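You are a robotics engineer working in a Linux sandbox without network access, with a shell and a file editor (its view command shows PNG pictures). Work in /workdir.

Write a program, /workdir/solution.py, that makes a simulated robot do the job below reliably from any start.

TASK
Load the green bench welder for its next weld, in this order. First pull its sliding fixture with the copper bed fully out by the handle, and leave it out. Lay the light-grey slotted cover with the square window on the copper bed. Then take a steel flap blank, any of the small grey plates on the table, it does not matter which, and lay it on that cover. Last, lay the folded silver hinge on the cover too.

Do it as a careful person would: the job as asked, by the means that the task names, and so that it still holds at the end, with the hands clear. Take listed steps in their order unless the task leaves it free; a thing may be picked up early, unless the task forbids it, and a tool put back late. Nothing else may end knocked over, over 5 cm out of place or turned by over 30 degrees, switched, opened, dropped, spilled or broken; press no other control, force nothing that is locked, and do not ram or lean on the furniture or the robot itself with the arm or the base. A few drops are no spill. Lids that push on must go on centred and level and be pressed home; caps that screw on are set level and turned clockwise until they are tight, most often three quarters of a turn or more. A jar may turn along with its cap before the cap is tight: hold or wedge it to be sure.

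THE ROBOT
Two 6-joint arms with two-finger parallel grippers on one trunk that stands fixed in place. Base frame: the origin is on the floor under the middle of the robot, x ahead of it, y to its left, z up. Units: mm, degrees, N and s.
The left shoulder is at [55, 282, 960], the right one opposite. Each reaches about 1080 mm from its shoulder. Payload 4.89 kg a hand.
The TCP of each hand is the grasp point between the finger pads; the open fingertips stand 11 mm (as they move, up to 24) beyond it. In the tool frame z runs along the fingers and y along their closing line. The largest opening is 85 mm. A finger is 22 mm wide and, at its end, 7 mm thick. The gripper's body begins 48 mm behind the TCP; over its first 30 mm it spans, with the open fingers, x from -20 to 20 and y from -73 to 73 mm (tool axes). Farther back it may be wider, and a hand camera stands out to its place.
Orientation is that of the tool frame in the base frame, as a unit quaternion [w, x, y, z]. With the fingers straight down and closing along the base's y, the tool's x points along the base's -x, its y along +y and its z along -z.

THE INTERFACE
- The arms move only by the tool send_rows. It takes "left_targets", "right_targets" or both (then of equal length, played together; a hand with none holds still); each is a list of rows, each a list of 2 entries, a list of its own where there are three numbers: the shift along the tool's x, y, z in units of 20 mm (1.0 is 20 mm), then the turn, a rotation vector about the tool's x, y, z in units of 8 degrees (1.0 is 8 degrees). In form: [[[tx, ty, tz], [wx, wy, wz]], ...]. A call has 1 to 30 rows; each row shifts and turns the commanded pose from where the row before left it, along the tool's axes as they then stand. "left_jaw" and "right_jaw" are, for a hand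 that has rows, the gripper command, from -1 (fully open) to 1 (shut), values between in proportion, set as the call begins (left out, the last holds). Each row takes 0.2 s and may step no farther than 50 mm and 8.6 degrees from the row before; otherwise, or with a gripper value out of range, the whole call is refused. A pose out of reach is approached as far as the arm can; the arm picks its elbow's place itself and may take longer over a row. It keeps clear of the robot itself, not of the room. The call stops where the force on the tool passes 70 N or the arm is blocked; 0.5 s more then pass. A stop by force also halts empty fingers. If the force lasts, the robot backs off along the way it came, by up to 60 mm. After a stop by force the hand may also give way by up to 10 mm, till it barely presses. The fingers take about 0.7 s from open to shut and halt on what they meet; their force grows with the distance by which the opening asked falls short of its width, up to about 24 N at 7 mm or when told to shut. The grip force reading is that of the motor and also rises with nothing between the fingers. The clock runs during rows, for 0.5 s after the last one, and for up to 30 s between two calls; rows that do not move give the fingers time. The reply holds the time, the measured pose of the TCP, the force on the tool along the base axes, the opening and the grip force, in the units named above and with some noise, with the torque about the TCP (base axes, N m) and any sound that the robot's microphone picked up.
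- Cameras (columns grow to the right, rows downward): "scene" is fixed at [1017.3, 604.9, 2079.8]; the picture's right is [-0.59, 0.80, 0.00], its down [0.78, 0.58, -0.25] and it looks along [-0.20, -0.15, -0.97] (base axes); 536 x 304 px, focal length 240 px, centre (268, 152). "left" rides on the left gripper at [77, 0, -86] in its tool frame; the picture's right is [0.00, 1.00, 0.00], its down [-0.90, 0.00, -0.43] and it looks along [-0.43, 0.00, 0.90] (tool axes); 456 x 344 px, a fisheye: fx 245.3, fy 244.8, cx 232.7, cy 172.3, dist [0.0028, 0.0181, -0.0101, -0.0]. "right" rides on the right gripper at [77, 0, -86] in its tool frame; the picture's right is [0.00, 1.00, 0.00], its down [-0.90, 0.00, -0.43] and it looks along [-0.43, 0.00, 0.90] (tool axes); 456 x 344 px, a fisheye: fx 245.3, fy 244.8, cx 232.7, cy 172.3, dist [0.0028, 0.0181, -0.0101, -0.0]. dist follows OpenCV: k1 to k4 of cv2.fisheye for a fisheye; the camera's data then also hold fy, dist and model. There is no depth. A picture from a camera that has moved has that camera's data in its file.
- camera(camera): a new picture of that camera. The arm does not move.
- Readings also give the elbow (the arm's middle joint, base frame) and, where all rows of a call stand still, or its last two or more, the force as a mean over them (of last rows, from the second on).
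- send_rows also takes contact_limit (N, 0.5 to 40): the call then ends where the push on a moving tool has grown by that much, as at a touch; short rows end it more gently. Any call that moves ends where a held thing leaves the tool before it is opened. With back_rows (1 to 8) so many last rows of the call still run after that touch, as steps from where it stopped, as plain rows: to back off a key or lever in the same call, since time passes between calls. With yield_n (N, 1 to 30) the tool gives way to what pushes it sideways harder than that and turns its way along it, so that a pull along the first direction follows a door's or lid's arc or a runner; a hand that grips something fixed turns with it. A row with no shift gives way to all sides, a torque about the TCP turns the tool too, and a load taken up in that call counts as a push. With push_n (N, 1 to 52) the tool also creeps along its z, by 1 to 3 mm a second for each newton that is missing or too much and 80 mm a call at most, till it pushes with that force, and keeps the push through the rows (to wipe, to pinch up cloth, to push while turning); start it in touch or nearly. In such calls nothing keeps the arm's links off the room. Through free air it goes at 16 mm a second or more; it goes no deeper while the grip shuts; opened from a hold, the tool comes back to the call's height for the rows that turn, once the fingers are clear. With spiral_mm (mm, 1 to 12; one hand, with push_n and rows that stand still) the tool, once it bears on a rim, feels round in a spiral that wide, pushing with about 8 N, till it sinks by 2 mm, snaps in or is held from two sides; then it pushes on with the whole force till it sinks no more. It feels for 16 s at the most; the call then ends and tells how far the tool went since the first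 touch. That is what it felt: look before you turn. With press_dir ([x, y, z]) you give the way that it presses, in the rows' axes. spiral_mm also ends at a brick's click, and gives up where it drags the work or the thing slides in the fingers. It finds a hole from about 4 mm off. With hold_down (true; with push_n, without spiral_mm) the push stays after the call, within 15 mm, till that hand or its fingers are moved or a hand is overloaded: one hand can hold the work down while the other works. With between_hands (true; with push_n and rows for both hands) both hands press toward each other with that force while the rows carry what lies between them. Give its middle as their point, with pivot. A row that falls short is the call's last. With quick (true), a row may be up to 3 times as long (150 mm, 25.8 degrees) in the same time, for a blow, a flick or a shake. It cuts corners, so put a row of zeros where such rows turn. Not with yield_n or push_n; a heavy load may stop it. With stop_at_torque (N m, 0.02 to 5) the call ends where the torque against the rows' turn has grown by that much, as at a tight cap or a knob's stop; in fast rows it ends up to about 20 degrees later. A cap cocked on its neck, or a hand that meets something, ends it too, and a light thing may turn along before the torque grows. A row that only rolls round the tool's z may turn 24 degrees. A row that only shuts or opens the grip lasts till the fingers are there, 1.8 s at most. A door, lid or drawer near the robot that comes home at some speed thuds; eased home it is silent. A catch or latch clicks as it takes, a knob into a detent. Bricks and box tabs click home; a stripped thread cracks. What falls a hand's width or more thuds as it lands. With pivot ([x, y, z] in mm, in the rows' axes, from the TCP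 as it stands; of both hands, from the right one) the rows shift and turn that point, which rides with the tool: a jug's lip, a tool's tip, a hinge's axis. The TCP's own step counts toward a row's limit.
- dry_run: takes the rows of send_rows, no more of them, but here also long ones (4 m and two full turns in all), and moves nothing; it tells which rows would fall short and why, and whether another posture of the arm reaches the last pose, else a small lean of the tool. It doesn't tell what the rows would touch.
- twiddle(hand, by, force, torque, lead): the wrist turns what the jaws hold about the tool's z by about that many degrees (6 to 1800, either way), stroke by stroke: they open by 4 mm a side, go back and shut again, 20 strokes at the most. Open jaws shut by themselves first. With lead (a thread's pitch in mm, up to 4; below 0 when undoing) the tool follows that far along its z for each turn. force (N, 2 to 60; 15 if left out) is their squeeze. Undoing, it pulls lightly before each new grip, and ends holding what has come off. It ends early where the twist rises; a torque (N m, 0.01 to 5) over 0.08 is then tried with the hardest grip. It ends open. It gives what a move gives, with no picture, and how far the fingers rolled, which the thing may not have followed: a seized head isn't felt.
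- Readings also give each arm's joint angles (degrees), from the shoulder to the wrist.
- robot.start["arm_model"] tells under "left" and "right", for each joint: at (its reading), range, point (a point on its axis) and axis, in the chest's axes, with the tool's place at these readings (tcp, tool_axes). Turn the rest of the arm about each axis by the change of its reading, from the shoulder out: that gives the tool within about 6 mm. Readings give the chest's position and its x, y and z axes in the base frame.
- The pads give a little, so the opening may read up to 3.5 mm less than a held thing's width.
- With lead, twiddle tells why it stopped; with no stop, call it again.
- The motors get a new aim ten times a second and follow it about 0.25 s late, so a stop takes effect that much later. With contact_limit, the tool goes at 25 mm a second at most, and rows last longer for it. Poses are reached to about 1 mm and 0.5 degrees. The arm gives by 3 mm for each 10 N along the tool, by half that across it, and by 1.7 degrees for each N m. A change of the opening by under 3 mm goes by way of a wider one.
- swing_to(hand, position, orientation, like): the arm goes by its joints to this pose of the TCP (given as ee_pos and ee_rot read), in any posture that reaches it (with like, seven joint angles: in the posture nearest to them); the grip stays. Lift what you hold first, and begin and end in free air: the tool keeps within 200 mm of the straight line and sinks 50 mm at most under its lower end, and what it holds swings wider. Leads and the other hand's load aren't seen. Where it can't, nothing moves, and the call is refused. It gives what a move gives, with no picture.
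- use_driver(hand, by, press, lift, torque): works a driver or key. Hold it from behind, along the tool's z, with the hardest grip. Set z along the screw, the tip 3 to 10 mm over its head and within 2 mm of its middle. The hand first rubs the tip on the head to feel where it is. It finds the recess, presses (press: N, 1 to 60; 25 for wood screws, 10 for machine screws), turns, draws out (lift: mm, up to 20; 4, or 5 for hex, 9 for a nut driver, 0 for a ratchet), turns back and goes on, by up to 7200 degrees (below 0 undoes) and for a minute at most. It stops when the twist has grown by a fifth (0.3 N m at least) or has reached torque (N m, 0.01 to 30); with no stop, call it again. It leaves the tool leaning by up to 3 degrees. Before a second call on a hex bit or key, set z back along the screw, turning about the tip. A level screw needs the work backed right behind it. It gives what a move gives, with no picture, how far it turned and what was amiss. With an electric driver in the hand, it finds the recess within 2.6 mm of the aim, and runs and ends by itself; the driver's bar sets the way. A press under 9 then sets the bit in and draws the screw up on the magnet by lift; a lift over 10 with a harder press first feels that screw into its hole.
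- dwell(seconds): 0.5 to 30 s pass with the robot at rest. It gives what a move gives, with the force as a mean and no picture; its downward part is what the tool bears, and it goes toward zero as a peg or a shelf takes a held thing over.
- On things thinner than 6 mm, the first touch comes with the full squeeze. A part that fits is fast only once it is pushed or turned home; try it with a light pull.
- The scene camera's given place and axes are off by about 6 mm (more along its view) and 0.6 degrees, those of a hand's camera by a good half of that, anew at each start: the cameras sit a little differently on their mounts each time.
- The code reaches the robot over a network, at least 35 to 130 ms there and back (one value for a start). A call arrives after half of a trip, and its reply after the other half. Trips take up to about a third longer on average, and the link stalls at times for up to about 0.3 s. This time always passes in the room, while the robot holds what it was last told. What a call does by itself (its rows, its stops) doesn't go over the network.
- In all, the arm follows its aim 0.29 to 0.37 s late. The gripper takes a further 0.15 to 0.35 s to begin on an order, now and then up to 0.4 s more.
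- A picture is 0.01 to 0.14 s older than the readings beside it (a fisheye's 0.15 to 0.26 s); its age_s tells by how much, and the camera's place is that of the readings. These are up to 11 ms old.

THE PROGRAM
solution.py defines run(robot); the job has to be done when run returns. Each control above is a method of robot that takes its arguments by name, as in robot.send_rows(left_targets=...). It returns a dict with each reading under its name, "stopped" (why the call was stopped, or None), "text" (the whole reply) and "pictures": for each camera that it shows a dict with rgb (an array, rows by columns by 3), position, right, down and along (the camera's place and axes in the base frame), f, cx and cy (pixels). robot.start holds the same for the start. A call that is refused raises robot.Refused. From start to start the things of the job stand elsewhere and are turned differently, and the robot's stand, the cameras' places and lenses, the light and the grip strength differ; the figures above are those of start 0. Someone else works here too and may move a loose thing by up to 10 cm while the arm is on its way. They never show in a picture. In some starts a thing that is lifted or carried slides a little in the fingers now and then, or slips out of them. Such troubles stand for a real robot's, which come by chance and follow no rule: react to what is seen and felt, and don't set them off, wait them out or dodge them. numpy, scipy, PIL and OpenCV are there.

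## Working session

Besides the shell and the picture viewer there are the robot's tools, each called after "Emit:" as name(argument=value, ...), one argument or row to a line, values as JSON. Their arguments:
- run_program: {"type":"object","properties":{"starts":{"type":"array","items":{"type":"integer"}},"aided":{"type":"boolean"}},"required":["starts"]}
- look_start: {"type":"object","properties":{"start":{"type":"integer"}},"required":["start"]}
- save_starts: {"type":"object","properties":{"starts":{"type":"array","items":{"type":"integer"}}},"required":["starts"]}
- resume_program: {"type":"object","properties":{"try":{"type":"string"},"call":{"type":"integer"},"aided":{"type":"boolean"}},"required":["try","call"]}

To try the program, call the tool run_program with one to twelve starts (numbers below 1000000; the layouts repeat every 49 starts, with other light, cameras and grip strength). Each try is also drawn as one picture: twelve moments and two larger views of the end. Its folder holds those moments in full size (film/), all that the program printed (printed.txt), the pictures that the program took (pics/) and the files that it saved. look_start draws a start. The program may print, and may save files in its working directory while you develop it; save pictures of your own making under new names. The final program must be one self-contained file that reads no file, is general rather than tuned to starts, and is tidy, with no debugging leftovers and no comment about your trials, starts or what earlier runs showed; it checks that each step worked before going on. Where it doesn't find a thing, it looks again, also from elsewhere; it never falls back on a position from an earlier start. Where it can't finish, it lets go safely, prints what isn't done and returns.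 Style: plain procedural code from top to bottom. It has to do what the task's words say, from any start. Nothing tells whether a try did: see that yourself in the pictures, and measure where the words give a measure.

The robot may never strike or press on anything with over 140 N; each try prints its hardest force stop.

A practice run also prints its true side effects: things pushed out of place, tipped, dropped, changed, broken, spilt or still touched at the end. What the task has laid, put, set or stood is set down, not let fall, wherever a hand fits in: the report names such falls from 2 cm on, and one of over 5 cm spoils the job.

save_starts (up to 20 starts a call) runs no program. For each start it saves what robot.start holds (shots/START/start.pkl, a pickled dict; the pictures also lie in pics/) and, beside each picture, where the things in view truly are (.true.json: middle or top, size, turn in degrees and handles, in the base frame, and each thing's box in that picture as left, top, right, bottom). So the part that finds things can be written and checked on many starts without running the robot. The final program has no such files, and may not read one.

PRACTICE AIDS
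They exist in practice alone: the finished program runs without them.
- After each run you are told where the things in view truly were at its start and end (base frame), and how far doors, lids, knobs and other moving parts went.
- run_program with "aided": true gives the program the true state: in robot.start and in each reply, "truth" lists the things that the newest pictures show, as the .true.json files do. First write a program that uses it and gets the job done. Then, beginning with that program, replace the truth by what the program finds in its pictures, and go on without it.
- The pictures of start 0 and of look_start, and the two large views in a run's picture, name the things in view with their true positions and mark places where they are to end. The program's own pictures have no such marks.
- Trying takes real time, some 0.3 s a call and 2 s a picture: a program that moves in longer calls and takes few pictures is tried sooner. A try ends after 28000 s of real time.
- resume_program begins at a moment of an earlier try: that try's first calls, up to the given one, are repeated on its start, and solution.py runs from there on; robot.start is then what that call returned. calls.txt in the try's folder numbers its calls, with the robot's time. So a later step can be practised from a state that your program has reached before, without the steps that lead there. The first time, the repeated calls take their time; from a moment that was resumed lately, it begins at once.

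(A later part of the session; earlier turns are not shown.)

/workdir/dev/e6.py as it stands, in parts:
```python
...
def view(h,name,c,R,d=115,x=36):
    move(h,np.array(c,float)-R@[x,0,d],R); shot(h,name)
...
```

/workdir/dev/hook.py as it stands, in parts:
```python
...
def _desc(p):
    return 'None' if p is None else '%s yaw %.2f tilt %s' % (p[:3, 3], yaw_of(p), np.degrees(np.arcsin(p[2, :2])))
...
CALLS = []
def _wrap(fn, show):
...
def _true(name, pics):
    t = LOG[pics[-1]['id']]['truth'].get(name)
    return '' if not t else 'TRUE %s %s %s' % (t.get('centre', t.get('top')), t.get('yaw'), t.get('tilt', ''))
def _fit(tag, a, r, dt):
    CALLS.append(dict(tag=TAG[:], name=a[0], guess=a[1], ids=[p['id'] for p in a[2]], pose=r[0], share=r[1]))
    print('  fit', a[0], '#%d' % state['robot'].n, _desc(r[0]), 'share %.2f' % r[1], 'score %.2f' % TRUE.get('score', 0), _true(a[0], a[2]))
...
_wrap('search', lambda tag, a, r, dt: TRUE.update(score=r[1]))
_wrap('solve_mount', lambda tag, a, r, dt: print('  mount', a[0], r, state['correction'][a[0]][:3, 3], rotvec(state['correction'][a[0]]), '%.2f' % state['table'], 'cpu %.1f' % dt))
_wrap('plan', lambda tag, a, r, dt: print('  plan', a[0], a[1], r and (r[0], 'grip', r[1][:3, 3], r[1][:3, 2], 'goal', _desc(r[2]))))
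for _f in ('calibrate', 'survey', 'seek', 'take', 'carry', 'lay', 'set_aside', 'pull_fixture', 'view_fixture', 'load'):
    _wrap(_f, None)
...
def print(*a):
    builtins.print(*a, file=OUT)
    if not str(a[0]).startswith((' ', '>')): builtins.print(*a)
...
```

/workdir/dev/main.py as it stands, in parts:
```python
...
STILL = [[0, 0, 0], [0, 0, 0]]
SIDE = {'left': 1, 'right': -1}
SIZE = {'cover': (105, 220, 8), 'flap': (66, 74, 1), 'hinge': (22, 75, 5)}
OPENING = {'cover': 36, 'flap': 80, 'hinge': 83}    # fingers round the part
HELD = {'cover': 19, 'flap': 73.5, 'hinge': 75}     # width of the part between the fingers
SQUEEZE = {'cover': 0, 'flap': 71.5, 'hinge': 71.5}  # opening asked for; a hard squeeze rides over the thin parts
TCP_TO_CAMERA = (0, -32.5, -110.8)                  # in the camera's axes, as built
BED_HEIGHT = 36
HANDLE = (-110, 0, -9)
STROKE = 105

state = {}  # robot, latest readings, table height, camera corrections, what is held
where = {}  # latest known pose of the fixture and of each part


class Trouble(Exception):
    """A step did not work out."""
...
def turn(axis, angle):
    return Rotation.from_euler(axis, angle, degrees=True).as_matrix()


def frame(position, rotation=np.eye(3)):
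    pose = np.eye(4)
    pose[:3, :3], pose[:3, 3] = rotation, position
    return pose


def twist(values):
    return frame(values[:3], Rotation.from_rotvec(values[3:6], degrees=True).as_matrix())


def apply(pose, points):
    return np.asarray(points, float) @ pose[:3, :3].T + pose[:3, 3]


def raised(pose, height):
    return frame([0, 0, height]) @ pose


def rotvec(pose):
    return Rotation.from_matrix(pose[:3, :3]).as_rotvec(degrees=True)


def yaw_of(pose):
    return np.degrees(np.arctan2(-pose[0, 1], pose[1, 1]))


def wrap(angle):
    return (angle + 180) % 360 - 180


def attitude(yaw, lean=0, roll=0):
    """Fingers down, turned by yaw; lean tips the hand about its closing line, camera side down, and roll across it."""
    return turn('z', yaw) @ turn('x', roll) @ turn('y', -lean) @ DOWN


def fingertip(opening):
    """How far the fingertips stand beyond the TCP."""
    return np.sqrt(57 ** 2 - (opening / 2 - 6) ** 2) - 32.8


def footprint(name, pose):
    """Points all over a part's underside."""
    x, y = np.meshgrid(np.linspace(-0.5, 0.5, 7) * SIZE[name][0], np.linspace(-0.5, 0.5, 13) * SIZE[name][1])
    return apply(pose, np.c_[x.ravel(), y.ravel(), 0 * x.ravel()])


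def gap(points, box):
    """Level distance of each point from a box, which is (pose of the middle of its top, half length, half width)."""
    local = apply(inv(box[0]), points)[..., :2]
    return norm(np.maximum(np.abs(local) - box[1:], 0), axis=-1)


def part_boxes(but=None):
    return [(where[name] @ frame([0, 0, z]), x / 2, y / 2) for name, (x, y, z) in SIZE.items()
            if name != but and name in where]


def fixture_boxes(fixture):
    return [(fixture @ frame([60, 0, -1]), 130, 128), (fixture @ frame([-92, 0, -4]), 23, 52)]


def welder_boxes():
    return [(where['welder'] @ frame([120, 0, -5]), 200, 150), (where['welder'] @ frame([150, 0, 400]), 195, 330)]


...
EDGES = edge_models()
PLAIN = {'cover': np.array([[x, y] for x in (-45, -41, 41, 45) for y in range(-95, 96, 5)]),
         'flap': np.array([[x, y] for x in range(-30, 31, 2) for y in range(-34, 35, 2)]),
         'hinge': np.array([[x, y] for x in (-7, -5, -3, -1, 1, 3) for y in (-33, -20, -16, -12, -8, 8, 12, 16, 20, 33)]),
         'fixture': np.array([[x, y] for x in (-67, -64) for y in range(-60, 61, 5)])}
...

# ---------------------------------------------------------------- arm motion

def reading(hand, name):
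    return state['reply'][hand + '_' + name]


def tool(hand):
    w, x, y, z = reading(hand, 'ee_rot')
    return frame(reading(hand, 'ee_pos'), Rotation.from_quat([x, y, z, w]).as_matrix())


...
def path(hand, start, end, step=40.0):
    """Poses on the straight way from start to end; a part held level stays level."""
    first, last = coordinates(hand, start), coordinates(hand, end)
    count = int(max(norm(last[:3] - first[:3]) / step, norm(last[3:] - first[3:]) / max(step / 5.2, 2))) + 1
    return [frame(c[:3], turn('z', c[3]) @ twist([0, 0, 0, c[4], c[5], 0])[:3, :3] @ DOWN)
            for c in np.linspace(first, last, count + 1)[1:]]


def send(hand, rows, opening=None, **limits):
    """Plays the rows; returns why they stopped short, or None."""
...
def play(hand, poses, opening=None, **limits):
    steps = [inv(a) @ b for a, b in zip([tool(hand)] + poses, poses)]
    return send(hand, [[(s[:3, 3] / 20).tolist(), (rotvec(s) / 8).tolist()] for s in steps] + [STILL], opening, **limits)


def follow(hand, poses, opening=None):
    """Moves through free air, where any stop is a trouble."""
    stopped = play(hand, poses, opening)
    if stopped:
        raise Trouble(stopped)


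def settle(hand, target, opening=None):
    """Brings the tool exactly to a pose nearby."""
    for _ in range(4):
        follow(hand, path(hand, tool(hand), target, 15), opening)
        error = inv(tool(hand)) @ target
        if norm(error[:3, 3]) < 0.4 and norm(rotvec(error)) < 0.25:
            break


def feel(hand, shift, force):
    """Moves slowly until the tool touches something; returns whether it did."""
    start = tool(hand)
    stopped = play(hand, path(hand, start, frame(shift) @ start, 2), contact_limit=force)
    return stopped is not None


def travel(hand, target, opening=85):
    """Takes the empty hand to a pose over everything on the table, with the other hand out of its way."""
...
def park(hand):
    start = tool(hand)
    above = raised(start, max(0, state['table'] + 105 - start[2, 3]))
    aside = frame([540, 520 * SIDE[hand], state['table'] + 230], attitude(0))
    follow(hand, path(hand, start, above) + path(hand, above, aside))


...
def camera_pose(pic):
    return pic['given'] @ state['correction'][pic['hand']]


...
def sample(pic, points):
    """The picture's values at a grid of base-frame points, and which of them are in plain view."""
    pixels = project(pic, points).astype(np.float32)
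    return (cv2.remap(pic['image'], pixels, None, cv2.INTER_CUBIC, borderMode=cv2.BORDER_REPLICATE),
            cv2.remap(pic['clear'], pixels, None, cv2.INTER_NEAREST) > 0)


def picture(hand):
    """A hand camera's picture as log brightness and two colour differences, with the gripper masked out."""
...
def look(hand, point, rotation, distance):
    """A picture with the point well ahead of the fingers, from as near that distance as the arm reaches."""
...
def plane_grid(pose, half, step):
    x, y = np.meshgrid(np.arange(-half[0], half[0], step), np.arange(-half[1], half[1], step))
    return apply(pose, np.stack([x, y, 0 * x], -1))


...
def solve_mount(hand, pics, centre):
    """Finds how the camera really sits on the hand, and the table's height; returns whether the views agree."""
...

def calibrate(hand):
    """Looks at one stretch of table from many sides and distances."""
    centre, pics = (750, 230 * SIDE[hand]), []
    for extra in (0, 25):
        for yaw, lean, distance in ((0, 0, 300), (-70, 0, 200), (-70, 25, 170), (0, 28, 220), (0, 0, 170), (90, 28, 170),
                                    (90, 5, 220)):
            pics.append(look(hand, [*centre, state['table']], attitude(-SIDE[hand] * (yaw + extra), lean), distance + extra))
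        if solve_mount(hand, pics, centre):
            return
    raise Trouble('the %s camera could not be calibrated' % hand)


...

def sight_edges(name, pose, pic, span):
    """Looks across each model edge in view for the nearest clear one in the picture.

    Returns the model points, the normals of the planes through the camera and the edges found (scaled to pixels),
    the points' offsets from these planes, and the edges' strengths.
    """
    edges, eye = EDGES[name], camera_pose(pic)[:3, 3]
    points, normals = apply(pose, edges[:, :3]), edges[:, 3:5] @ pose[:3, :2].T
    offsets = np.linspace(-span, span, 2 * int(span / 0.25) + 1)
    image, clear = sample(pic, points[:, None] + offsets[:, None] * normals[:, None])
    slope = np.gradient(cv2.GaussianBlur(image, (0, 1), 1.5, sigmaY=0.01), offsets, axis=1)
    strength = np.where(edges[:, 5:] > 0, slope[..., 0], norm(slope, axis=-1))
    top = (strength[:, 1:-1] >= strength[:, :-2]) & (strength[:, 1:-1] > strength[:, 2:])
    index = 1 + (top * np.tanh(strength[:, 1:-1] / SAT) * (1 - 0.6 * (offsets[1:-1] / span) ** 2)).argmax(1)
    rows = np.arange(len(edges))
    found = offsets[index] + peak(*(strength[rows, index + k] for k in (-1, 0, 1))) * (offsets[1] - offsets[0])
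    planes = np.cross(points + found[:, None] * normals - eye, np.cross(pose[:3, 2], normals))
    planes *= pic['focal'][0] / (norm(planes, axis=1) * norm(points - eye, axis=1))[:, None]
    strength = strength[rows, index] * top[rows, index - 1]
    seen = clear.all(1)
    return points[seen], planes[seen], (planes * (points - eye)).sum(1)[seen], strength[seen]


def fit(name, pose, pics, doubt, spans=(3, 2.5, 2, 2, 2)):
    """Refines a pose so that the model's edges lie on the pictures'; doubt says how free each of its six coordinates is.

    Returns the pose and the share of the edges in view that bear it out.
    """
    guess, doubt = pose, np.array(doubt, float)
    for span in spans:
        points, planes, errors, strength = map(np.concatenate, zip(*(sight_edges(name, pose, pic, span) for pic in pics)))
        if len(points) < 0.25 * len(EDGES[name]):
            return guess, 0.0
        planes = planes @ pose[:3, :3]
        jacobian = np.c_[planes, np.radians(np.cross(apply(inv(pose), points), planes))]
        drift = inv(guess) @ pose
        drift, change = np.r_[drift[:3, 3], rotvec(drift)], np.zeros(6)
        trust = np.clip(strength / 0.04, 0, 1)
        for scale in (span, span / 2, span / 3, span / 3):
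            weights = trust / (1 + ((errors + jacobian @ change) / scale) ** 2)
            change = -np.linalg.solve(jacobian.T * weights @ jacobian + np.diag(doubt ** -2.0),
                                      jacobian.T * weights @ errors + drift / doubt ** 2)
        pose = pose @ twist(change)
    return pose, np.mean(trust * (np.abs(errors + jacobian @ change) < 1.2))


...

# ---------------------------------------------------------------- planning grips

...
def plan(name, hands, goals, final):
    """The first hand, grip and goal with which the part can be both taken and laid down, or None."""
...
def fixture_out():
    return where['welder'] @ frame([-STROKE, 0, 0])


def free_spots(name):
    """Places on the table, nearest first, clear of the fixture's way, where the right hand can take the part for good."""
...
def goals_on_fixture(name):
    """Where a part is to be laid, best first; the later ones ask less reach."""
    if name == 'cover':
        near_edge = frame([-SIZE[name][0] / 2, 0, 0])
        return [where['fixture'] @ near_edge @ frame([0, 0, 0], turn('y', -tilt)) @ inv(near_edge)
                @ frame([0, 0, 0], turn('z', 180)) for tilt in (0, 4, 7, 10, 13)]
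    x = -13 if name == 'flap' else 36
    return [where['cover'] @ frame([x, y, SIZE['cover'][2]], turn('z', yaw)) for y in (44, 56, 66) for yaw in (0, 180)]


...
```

View /workdir/dev/a.png

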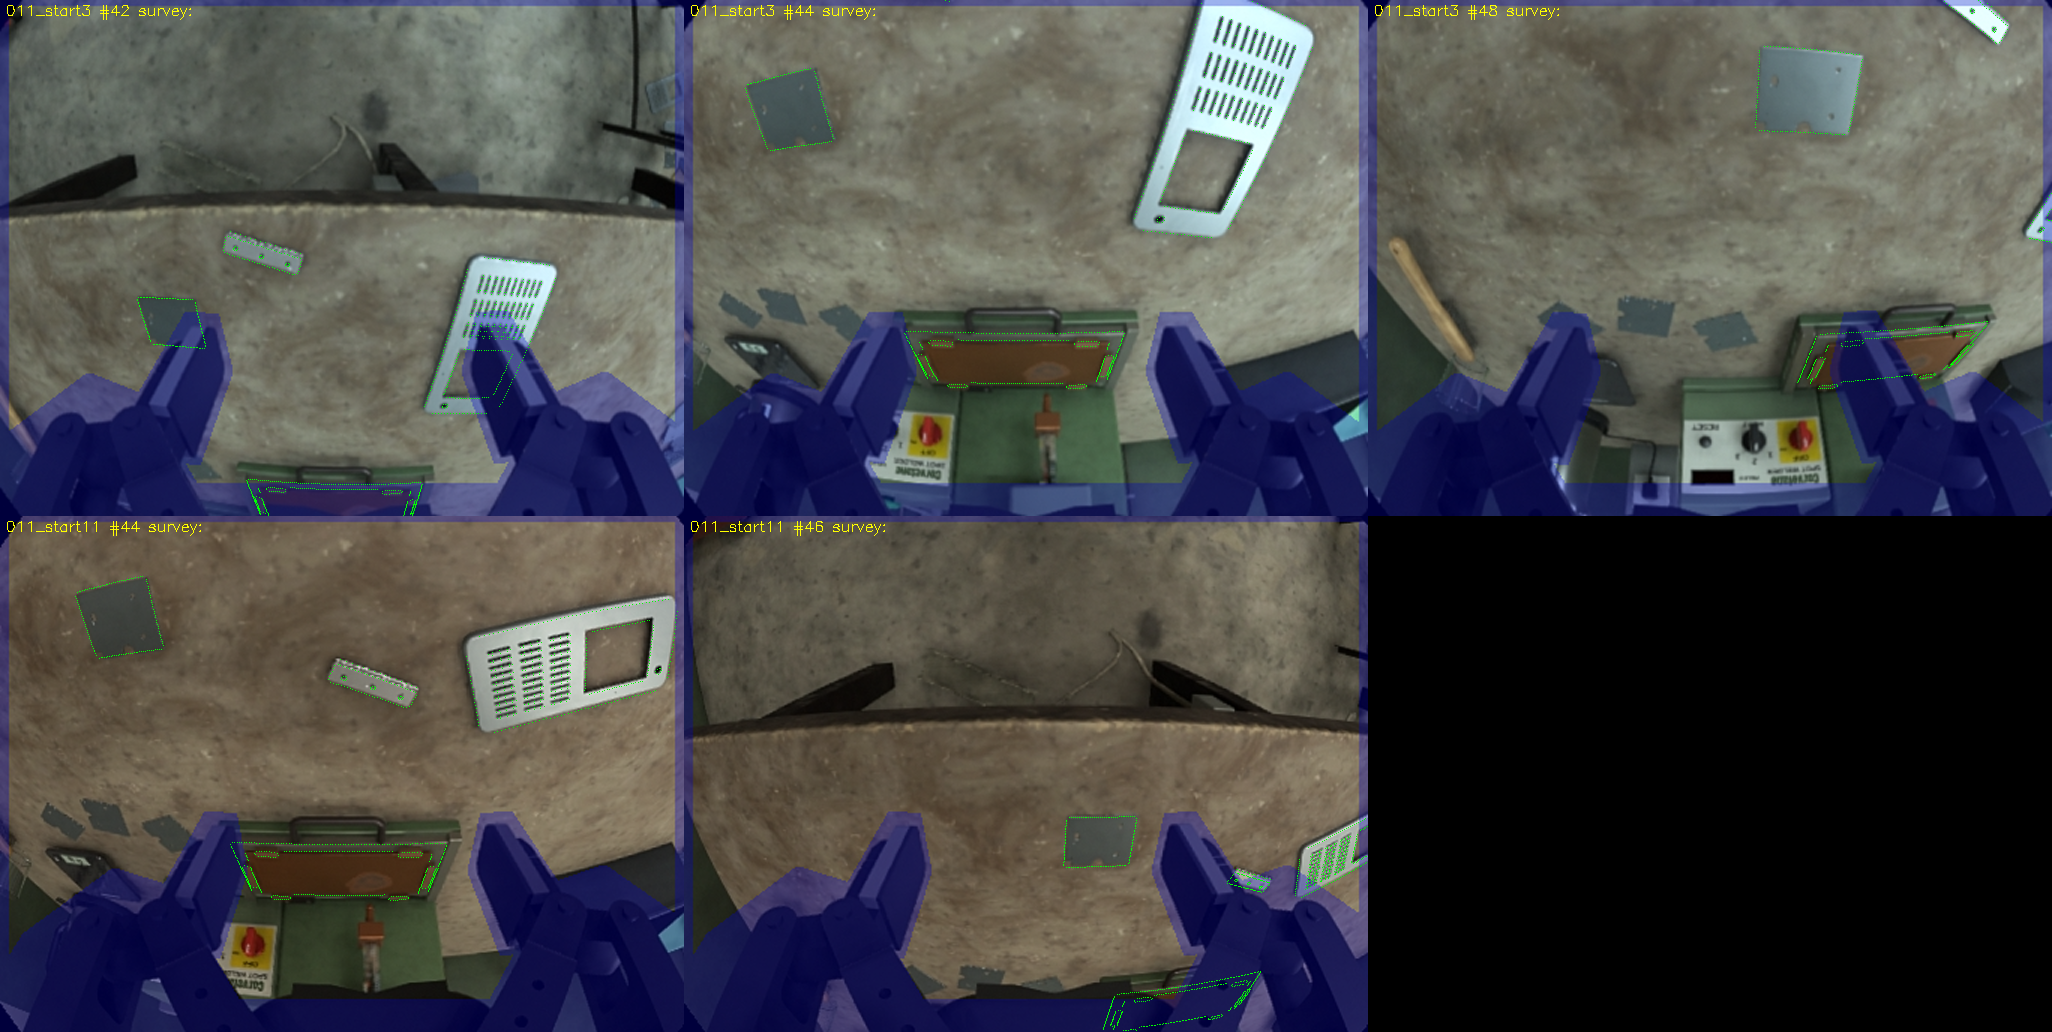

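```bash
cd /workdir && python3 - <<'EOF'
s=open('dev/main.py').read()

# ---- models
a=s.index("PLAIN = {"); b=s.index("# ---------------------------------------------------------------- arm motion")
s=s[:a]+'''PLAIN = {'cover': np.array([[x, y] for x in (-45, -41, 41, 45) for y in range(-95, 96, 5)]),  # points with no edge
         'flap': np.array([[x, y] for x in range(-30, 31, 2) for y in range(-34, 35, 2)]),
         'hinge': np.array([[x, y] for x in range(-7, 4, 2) for y in (-33, -20, -16, -12, -8, 8, 12, 16, 20, 33)]),
         'fixture': np.zeros((0, 2))}


'''+s[b:]
s=s.replace('''STROKE = 105

state''','''STROKE = 105
FLAT = (10, 10, 0.001, 0.001, 0.001, 10)  # how free a fit leaves a pose's three shifts and three turns
PINCHED = (10, 10, 0.3, 0.05, 3, 10)
LOOSE = (10, 10, 3, 3, 3, 10)

state''')

# ---- settle
a=s.index("def settle("); b=s.index("def feel(")
s=s[:a]+'''def settle(hand, target, within=0.8):
    """Brings the tool exactly to a pose nearby."""
    for _ in range(3):
        follow(hand, path(hand, tool(hand), target, 15))
        error = inv(tool(hand)) @ target
        if norm(error[:3, 3]) < within and norm(rotvec(error)) < within / 2:
            break


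'''+s[b:]

# ---- calibration and finding
a=s.index("def calibrate(hand):"); b=s.index("# ---------------------------------------------------------------- planning grips")
old=s[a:b]
sight=old[old.index("def sight_edges("):old.index("def fit(")].replace("/ SAT","/ 0.1")
s=s[:a]+'''def calibrate(hand, wide):
    """Looks at one stretch of table from many sides and distances, in addition to the wide pictures."""
    centre, pics = (750, 230 * SIDE[hand]), list(wide)
    for extra in (0, 25):
        for yaw, lean, distance in ((0, 0, 300), (-70, 0, 200), (-70, 25, 170), (0, 28, 220), (0, 0, 170),
                                    (90, 28, 170), (90, 5, 220)):
            rotation = attitude(-SIDE[hand] * (yaw + extra), lean)
            pics.append(look(hand, [*centre, state['table']], rotation, distance + extra))
        if solve_mount(hand, pics, centre):
            return
    raise Trouble('the %s camera could not be calibrated' % hand)


# ---------------------------------------------------------------- matching models to pictures

def edge_field(pics, grid):
    """The edges on a plane, averaged over the pictures: direction (a doubled angle), clearness, and whether in view."""
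    total, count = np.zeros((*grid.shape[:2], 4)), np.zeros((*grid.shape[:2], 1))
    for pic in pics:
        image, clear = sample(pic, grid)
        down, right = np.gradient(cv2.GaussianBlur(image, (0, 0), 0.8), axis=(0, 1))
        field = ((right + 1j * down) ** 2).sum(-1)
        field /= np.abs(field) + 0.03 ** 2
        weight = (clear / norm(grid - camera_pose(pic)[:3, 3], axis=-1) ** 4)[..., None]
        total += weight * np.dstack([field.real, field.imag, np.abs(field), clear])
        count += weight
    return (total / (count + 1e-30)).astype(np.float32)


def template(name, edges, yaw, step, radius):
    """The weights with which the layers of an edge field count for a thing turned by yaw."""
    spin = np.exp(1j * np.radians(yaw))
    normals = ((edges[:, 3] + 1j * edges[:, 4]) * spin) ** 2
    weights = np.zeros((2 * radius + 1, 2 * radius + 1, 4), np.float32)
    layers = (edges, normals.real), (edges, normals.imag), (PLAIN[name], -1), (edges, 1)
    for layer, (points, values) in enumerate(layers):
        cells = np.rint((points[:, 0] + 1j * points[:, 1]) * spin / step) + radius * (1 + 1j)
        np.add.at(weights[..., layer], (cells.imag.astype(int), cells.real.astype(int)), values / max(len(points), 1))
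    return weights


def search(name, pics, middle, half, step, yaws, barred=(), before=()):
    """The best match for a thing in the plane of middle, within half of it and outside the barred boxes, and its pose.

    A match is 1 where all edges in view are clear and the plain faces show none. Edges that the pictures from before
    show too do not count.
    """
    level = np.median(EDGES[name][:, 2])
    edges = EDGES[name][np.abs(EDGES[name][:, 2] - level) < 4]
    radius = int(norm(edges[:, :2], axis=1).max() / step) + 2
    grid = plane_grid(middle @ frame([0, 0, level]), np.add(half, radius * step), step)
    field = edge_field(pics, grid)
    field[..., :2] -= edge_field(before, grid)[..., :2]
    places = grid[radius:-radius, radius:-radius]
    allowed = np.ones(places.shape[:2], bool)
    for box in barred:
        allowed &= gap(places, box) > 0
    best, pose = -np.inf, None
    for yaw in yaws:
        weights = template(name, edges, yaw, step, radius)
        in_view = cv2.matchTemplate(field[..., 3], weights[..., 3], cv2.TM_CCORR)
        match = cv2.matchTemplate(field[..., :3], weights[..., :3], cv2.TM_CCORR) / np.maximum(in_view, 0.6)
        match[~allowed] = -1
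        row, column = np.unravel_index(match.argmax(), match.shape)
        if match[row, column] > best:
            best = match[row, column]
            pose = frame(places[row, column], middle[:3, :3] @ turn('z', yaw)) @ frame([0, 0, -level])
    return best, pose


'''+sight+'''def fit(name, pose, pics, freedom):
    """Refines a pose so that the model's edges lie on the pictures'."""
    guess, freedom = pose, np.array(freedom, float)
    for span in (3, 2.5, 2, 2, 2):
        sightings = [sight_edges(name, pose, pic, span) for pic in pics]
        points, planes, errors, strength = map(np.concatenate, zip(*sightings))
        planes = planes @ pose[:3, :3]
        jacobian = np.c_[planes, np.radians(np.cross(apply(inv(pose), points), planes))]
        drift = inv(guess) @ pose
        drift, change = np.r_[drift[:3, 3], rotvec(drift)], np.zeros(6)
        for scale in (span, span / 2, span / 3, span / 3):
            weights = np.clip(strength / 0.04, 0, 1) / (1 + ((errors + jacobian @ change) / scale) ** 2)
            change = -np.linalg.solve(jacobian.T * weights @ jacobian + np.diag(freedom ** -2),
                                      jacobian.T * weights @ errors + drift / freedom ** 2)
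        pose = pose @ twist(change)
    return pose


def confirm(name, pics, candidates, freedom, least, before=()):
    """The best of the search results, refined, or None if its match is below the least."""
    pose = fit(name, max(candidates, key=lambda found: found[0])[1], pics, freedom)
    return pose if search(name, pics, pose, (2, 2), 1.0, [0], before=before)[0] > least else None


def measure(name, pics, guesses, freedom=FLAT, half=(14, 14)):
    """The pose of a thing that should be near one of the guesses, or None if it is not there."""
    yaws = np.arange(-8, 9, 1 if name in ('cover', 'fixture') else 2)
    candidates = [search(name, pics, guess, half, 1.0, yaws) for guess in guesses]
    return confirm(name, pics, candidates, freedom, {'cover': 0.35, 'flap': 0.15, 'hinge': 0.3, 'fixture': 0.55}[name])


def spot(name, pics, planes, half, freedom=FLAT, barred=(), before=()):
    """The pose of a part that lies, turned any way, in one of the planes, or None."""
    step, yaws = (2.0, np.arange(0, 360, 3)) if name == 'cover' else (1.5, np.arange(0, 360, 5))
    candidates = [search(name, pics, plane, half, step, yaws, barred, before) for plane in planes]
    return confirm(name, pics, candidates, freedom, 0.22 if before else 0.36, before)


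# ---------------------------------------------------------------- finding things

def survey(hand, yaw=0):
    """Pictures of the hand's half of the working area, from high up."""
    return [look(hand, [x, y, state['table']], attitude(yaw, lean), 330)
            for y in ((450, 200) if hand == 'left' else (-20, -290)) for x, lean in ((640, 0), (880, 20))]


def view_fixture():
    """Pictures of the fixture from the front and from the side."""
    fixture = where['fixture']
    return [look('right', apply(fixture, point), fixture[:3, :3] @ rotation, 220)
            for point, rotation in (([0, 0, 0], attitude(0, 28)), ([-20, 0, 0], attitude(75, 25, -15)))]


def measure_fixture(pics, half=(14, 14)):
    pose = measure('fixture', pics, [where['fixture']], LOOSE, half)
    if pose is None:
        raise Trouble('the fixture is not where it was expected')
    where['fixture'] = levelled(pose, pose[2, 3])


def spot_on_table(name, pics, middle=None):
    """Searches the table in front of the welder, or only the part of it round the middle."""
    barred = [(where['welder'] @ frame([150, 0, 0]), 300, 700)] + fixture_boxes(where['fixture'])[:1]
    if name != 'cover' and 'cover' in where:
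        barred += part_boxes()[:1]
    half = (190, 540) if middle is None else (150, 150)
    middle = apply(where['welder'], [-340, 80, 0]) if middle is None else middle
    return spot(name, pics, [frame([*middle[:2], state['table']])], half, barred=barred)


def spot_at_fixture(name, middle):
    """Searches what has changed on and beside the fixture since it was last seen in order."""
    pics, bed = view_fixture(), where['fixture'][2, 3]
    heights = [state['table'], bed, bed + 4] if name == 'cover' else [state['table'], bed - 4, bed + SIZE['cover'][2]]
    pose = spot(name, pics, [frame([*middle[:2], z]) for z in heights], (90, 90), LOOSE, before=state['in order'])
    if pose is not None:
        for height in heights:
            if np.abs(footprint(name, pose)[:, 2] - height).max() < 3:
                return fit(name, levelled(pose, height), pics, FLAT)
    return pose


def sightings(name):
    """Looks for a part again and again: round where it last was, from several sides, then all over the table."""
    if name in where:
        last = where[name][:3, 3]
        if state['in order'] and gap(last, fixture_boxes(where['fixture'])[0]) < 90:
            yield spot_at_fixture(name, last)
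        hand = 'left' if last[1] > 120 else 'right'
        for yaw in (0, -50 * SIDE[hand]):
            yield spot_on_table(name, [look(hand, [*last[:2], state['table']], attitude(yaw, 15), 320)], last)
    for yaw in (0, 40):
        yield spot_on_table(name, survey('left', yaw) + survey('right', yaw))


def seek(name):
    for pose in sightings(name):
        if pose is not None:
            where[name] = pose
            state['lost'].discard(name)
            return
    raise Trouble('the %s was not found' % name)


def find_everything():
    """Calibrates the hand cameras and finds the welder's fixture and the three parts."""
    pics = []
    for hand in SIDE:
        wide = survey(hand)
        calibrate(hand, wide)
        pics += wide
    in_reach_ahead = frame([1020, 0, state['table'] + BED_HEIGHT])
    pose = confirm('fixture', pics, [search('fixture', pics, in_reach_ahead, (150, 300), 2.0, np.arange(-20, 21, 2))],
                   FLAT, 0.4)
    if pose is None:
        return False
    where['fixture'] = pose
    measure_fixture(view_fixture(), (14, 50))
    where['welder'] = where['fixture']
    for name in SIZE:
        pose = spot_on_table(name, pics)
        if pose is None:
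            state['lost'].add(name)
        else:
            where[name] = pose
    return True


'''+s[b:]
s=s.replace('''def wrap(angle):''','''def levelled(pose, height):
    return frame([*pose[:2, 3], height], turn('z', yaw_of(pose)))


def wrap(angle):''')
s=s.replace("sightings = [sight_edges(name, pose, pic, span) for pic in pics]\n        points, planes, errors, strength = map(np.concatenate, zip(*sightings))",
            "found = [sight_edges(name, pose, pic, span) for pic in pics]\n        points, planes, errors, strength = map(np.concatenate, zip(*found))")

# ---- goals
a=s.index("    x = -13 if name == 'flap' else 36")
s=s[:a]+'''    top = where['cover'] @ frame([0, 0, SIZE['cover'][2]])
    if name == 'flap':
        return [top @ frame([-13, y, 0], turn('z', yaw)) for y in (44, 56, 66) for yaw in (0, 180)]
    spots = [(x, y, 0) for x in (36, 40, -36) for y in (44, 60, -40)] + [(0, -93, 90), (0, 94, 90)]
    goals = [top @ frame([x, y, 0], turn('z', yaw + flip)) for x, y, yaw in spots for flip in (0, 180)]
    return [goal for goal in goals if gap(footprint(name, goal), part_boxes()[1]).min() > 3]


# ---------------------------------------------------------------- handling parts

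def holding(hand, name):
    return abs(reading(hand, 'grip_width') - HELD[name]) < 3.5 and reading(hand, 'grasp_force') > 1.2


def see_in_hand(hand, name, grip):
    """The grip as it really is. A sag is left out of it, as the part flattens when it is laid down."""
    pinch = frame(apply(grip, [0, 0, fingertip(HELD[name])]) * [1, 1, 0])
    expected = tool(hand) @ inv(grip)
    sags = [expected @ pinch @ twist([0, 0, 0, *(angle * grip[:3, 1])]) @ inv(pinch) for angle in (0, -4, 4, -8, 8)]
    pose = None
    if holding(hand, name):
        pose = measure(name, [picture(hand)], sags, LOOSE if name == 'cover' else PINCHED)
    if pose is None:
        raise Trouble('the %s is not in the fingers as it should be' % name)
    slip = inv(expected) @ pose @ pinch
    return pinch @ inv(levelled(slip, slip[2, 3])) @ grip


def take(hand, name, grip):
    """Grips the part and lifts it a little. Returns the true grip, or None if the part lies elsewhere than planned."""
    planned = where[name]
    for height, opening in ((70, 85), (20, OPENING[name])):
        travel(hand, raised(where[name] @ grip, height), opening)
        pose = measure(name, [picture(hand)], [where[name]])
        if pose is None:
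            state['lost'].add(name)
            raise Trouble('the %s is not where it was' % name)
        where[name] = pose
        if norm(pose[:3, 3] - planned[:3, 3]) > 8:
            return None
    target = where[name] @ grip
    settle(hand, raised(target, 10))
    state['held'] = hand, name
    feel(hand, [0, 0, -17], 4)
    if tool(hand)[2, 3] > target[2, 3] + 2.5:
        raise Trouble('the fingers did not get down beside the %s' % name)
    if name == 'cover':
        follow(hand, [raised(tool(hand), 2)])
    send(hand, [STILL] * 4, SQUEEZE[name])
    if not holding(hand, name):
        raise Trouble('the fingers missed the %s' % name)
    follow(hand, path(hand, tool(hand), raised(tool(hand), 16), 4))
    return see_in_hand(hand, name, grip)


def carry(hand, name, grip, goal):
    """Carries the part to above its goal: low over the table, rising where it nears the fixture."""
    start, boxes, poses = tool(hand), fixture_boxes(where['fixture']) + welder_boxes()[:1], []
    for pose in [start] + path(hand, start, goal @ grip, 20):
        underside = footprint(name, pose @ inv(grip))
        distance = min(gap(underside, box).min() for box in boxes)
        height = max(state['table'] + 22, where['fixture'][2, 3] + 24 - max(0, distance - 25))
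        poses.append(raised(pose, height - underside[:, 2].min()))
    follow(hand, path(hand, start, poses[0], 10) + poses[1:])


def lay(hand, name, grip, goal):
    """Lines the part up just over its goal, lowers it until it bears and lets go."""
    within = 0.5 if name == 'cover' and goal[2, 3] > state['table'] + 10 else 1.5
    for _ in range(4):
        settle(hand, raised(goal @ grip, 10), within)
        grip = see_in_hand(hand, name, grip)
        error = inv(goal) @ raised(tool(hand), -10) @ inv(grip)
        if norm(error[:2, 3]) < within and abs(yaw_of(error)) < within ** 2:
            break
    if not feel(hand, [0, 0, -18], 3):
        raise Trouble('the %s did not come to rest' % name)
    where[name] = tool(hand) @ inv(grip)
    let_go(hand, name)


def let_go(hand, name):
    send(hand, [STILL] * 3, OPENING[name] + 2)
    state['held'] = None
    follow(hand, path(hand, tool(hand), raised(tool(hand), 30), 10))


def put_down():
    """After a trouble: sets down whatever is still held, right where the hand is, and counts that part as lost."""
    if state['held']:
        hand, name = state['held']
        where[name] = frame(tool(hand)[:3, 3])
        state['lost'].add(name)
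        if holding(hand, name):
            feel(hand, [0, 0, state['table'] - tool(hand)[2, 3]], 4)
        else:
            play(hand, path(hand, tool(hand), raised(tool(hand), 10), 5))
        let_go(hand, name)


def move_part(name, hand, grip, goal):
    """Takes the part to the goal; returns False if the move has to be planned anew."""
    grip = take(hand, name, grip)
    if grip is None:
        return False
    carry(hand, name, grip, goal)
    lay(hand, name, grip, goal)
    return True


def set_aside(name):
    """Moves the part to a free spot on the table."""
    way = plan(name, ['right', 'left'], free_spots(name), False)
    if way is None:
        state['lost'].add(name)
        raise Trouble('no hand can get at the %s' % name)
    if move_part(name, *way):
        where[name] = levelled(where[name], state['table'])


# ---------------------------------------------------------------- the steps of the job

def in_the_way(name):
    return any(gap(footprint(name, where[name]), box).min() < 22 for box in fixture_boxes(fixture_out()))


def clear_the_way():
    """Moves parts that the fixture would cover when it comes out."""
    for name in SIZE:
        if name in state['lost']:
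            seek(name)
        if in_the_way(name):
            set_aside(name)
    return not any(in_the_way(name) for name in SIZE)


def pull_fixture():
    """Pulls the fixture out by its handle until it stops; returns whether it is seen to be out."""
    grasp = where['fixture'] @ frame(HANDLE, attitude(90, 0, -35)) @ frame([0, 0, -13])
    travel('right', grasp @ frame([0, 0, -45]), 28)
    settle('right', grasp @ frame([0, 0, -30]))
    at_stop = False
    if not play('right', path('right', tool('right'), grasp, 4), contact_limit=10):
        send('right', [STILL] * 3, 0)
        if 5 < reading('right', 'grip_width') < 14:
            start = tool('right')
            at_stop = feel('right', -(STROKE + 15) * where['fixture'][:3, 0], 12)
            where['fixture'] = where['fixture'] @ frame([-norm(tool('right')[:2, 3] - start[:2, 3]), 0, 0])
    send('right', [STILL] * 3, 28)
    follow('right', path('right', tool('right'), tool('right') @ frame([0, 0, -45]), 15))
    state['in order'] = view_fixture()
    measure_fixture(state['in order'], (STROKE, 14))
    return at_stop and fixture_is_out()


def fixture_is_out():
    return apply(inv(where['welder']), where['fixture'][:3, 3])[0] < 2.5 - STROKE


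def lies_right(name):
    """Whether the cover is down in its nest, or a small part flat on the cover."""
    if name == 'cover':
        points = apply(inv(where['fixture']), footprint(name, where[name]))
        return (np.abs(points).max(0) < [56, 114, 2.5]).all()
    points = apply(inv(where['cover']), footprint(name, where[name])) - [0, 0, SIZE['cover'][2]]
    return (np.abs(points).max(0) < [55, 112, 3]).all()


def check(name, pics):
    """Measures a part where it was laid; returns whether it lies right."""
    if name == 'cover':
        pose = measure(name, pics, [levelled(where[name], where['fixture'][2, 3])], LOOSE)
    else:
        pose = measure(name, pics, [levelled(where[name], where['cover'][2, 3] + SIZE['cover'][2])])
    if pose is None:
        state['lost'].add(name)
        return False
    where[name] = pose
    if not lies_right(name):
        return False
    where[name] = levelled(pose, pose[2, 3])
    return True


def load(name):
    """One go at laying the part on the fixture; returns whether it is seen to lie there."""
    if name in state['lost']:
        seek(name)
    if not lies_right(name):
        way = plan(name, ['right'], goals_on_fixture(name), True)
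        if way is None:
            set_aside(name)
        if way is None or not move_part(name, *way):
            return False
    pics = view_fixture()
    if not check(name, pics):
        return False
    state['in order'] = pics
    return True


def still_in_order():
    """Checks the latest pictures for the whole load, and pulls again if the fixture has crept back."""
    measure_fixture(state['in order'])
    return all(check(name, state['in order']) for name in SIZE) and (fixture_is_out() or pull_fixture())


def clear_hands():
    for hand in SIDE:
        park(hand)
    return True


def persist(step, *arguments):
    """Repeats a step until it reports success; returns whether it did."""
    for _ in range(8):
        try:
            put_down()
            if step(*arguments):
                return True
        except (Trouble, state['robot'].Refused) as trouble:
            print('Trying again:', trouble)
    return False


def run(robot):
    state.update({'robot': robot, 'reply': robot.start, 'chest': np.array(robot.start['chest position']),
                  'table': 750.0, 'correction': {hand: np.eye(4) for hand in SIDE},
                  'held': None, 'lost': set(), 'in order': []})
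    where.clear()
    steps = [('find the welder', find_everything),
             ('clear the way of the fixture', clear_the_way),
             ('pull the fixture out', pull_fixture),
             ('lay the cover on the copper bed', load, 'cover'),
             ('lay a flap blank on the cover', load, 'flap'),
             ('lay the hinge on the cover', load, 'hinge'),
             ('confirm that everything still lies right', still_in_order)]
    while steps and persist(*steps[0][1:]):
        steps.pop(0)
    persist(clear_hands)
    print('Not done: ' + '; '.join(step[0] for step in steps) if steps else 'The welder is loaded.')
'''
s=s.replace("SQUEEZE = {'cover': 0, 'flap': 71.5,","SQUEEZE = {'cover': 0, 'flap': 71.7,")
open('dev/main.py','w').write(s)

h=open('dev/hook.py').read()
a=h.index("def _fit(tag"); b=h.index("_wrap('solve_mount'")
h=h[:a]+'''def _confirm(tag, a, r, dt):
    CALLS.append(dict(tag=TAG[:], name=a[0], ids=[p['id'] for p in a[1]], pose=TRUE['fit'], ok=r is not None))
    print('  fit', a[0], '#%d' % state['robot'].n, _desc(TRUE['fit']), 'OK' if r is not None else 'NO', 'match %.2f' % TRUE.get('score', 0), _true(a[0], a[1]))
_wrap('confirm', _confirm)
_wrap('fit', lambda tag, a, r, dt: TRUE.update(fit=r))
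_wrap('search', lambda tag, a, r, dt: TRUE.update(score=r[0]))
'''+h[b:]
h=h.replace("""    t = LOG[pics[-1]['id']]['truth'].get(name)
""","""    t = ([LOG[p['id']]['truth'][name] for p in pics if name in LOG[p['id']]['truth']] or [None])[-1]
""").replace("'view_fixture', 'load')","'view_fixture', 'load', 'still_in_order')")
open('dev/hook.py','w').write(h)
EOF
cat dev/main.py dev/hook.py > solution.py && python3 -c "import solution" && rm -rf __pycache__ && python3 -m pyflakes dev/main.py 2>&1 | head
```

```text
python3.13: No module named pyflakes
```

```bash
cd /workdir && python3 - <<'EOF'
s=open('dev/main.py').read()
s=s.replace('''    """Checks the latest pictures for the whole load, and pulls again if the fixture has crept back."""
    measure_fixture(state['in order'])
    return all(check(name, state['in order']) for name in SIZE) and (fixture_is_out() or pull_fixture())
''','''    """Looks over the whole load once more, and pulls again if the fixture has crept back."""
    pics = view_fixture()
    measure_fixture(pics)
    return all(check(name, pics) for name in SIZE) and (fixture_is_out() or pull_fixture())
''')
open('dev/main.py','w').write(s)
EOF
cat dev/main.py dev/hook.py > solution.py
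```

```text
(no output)
```

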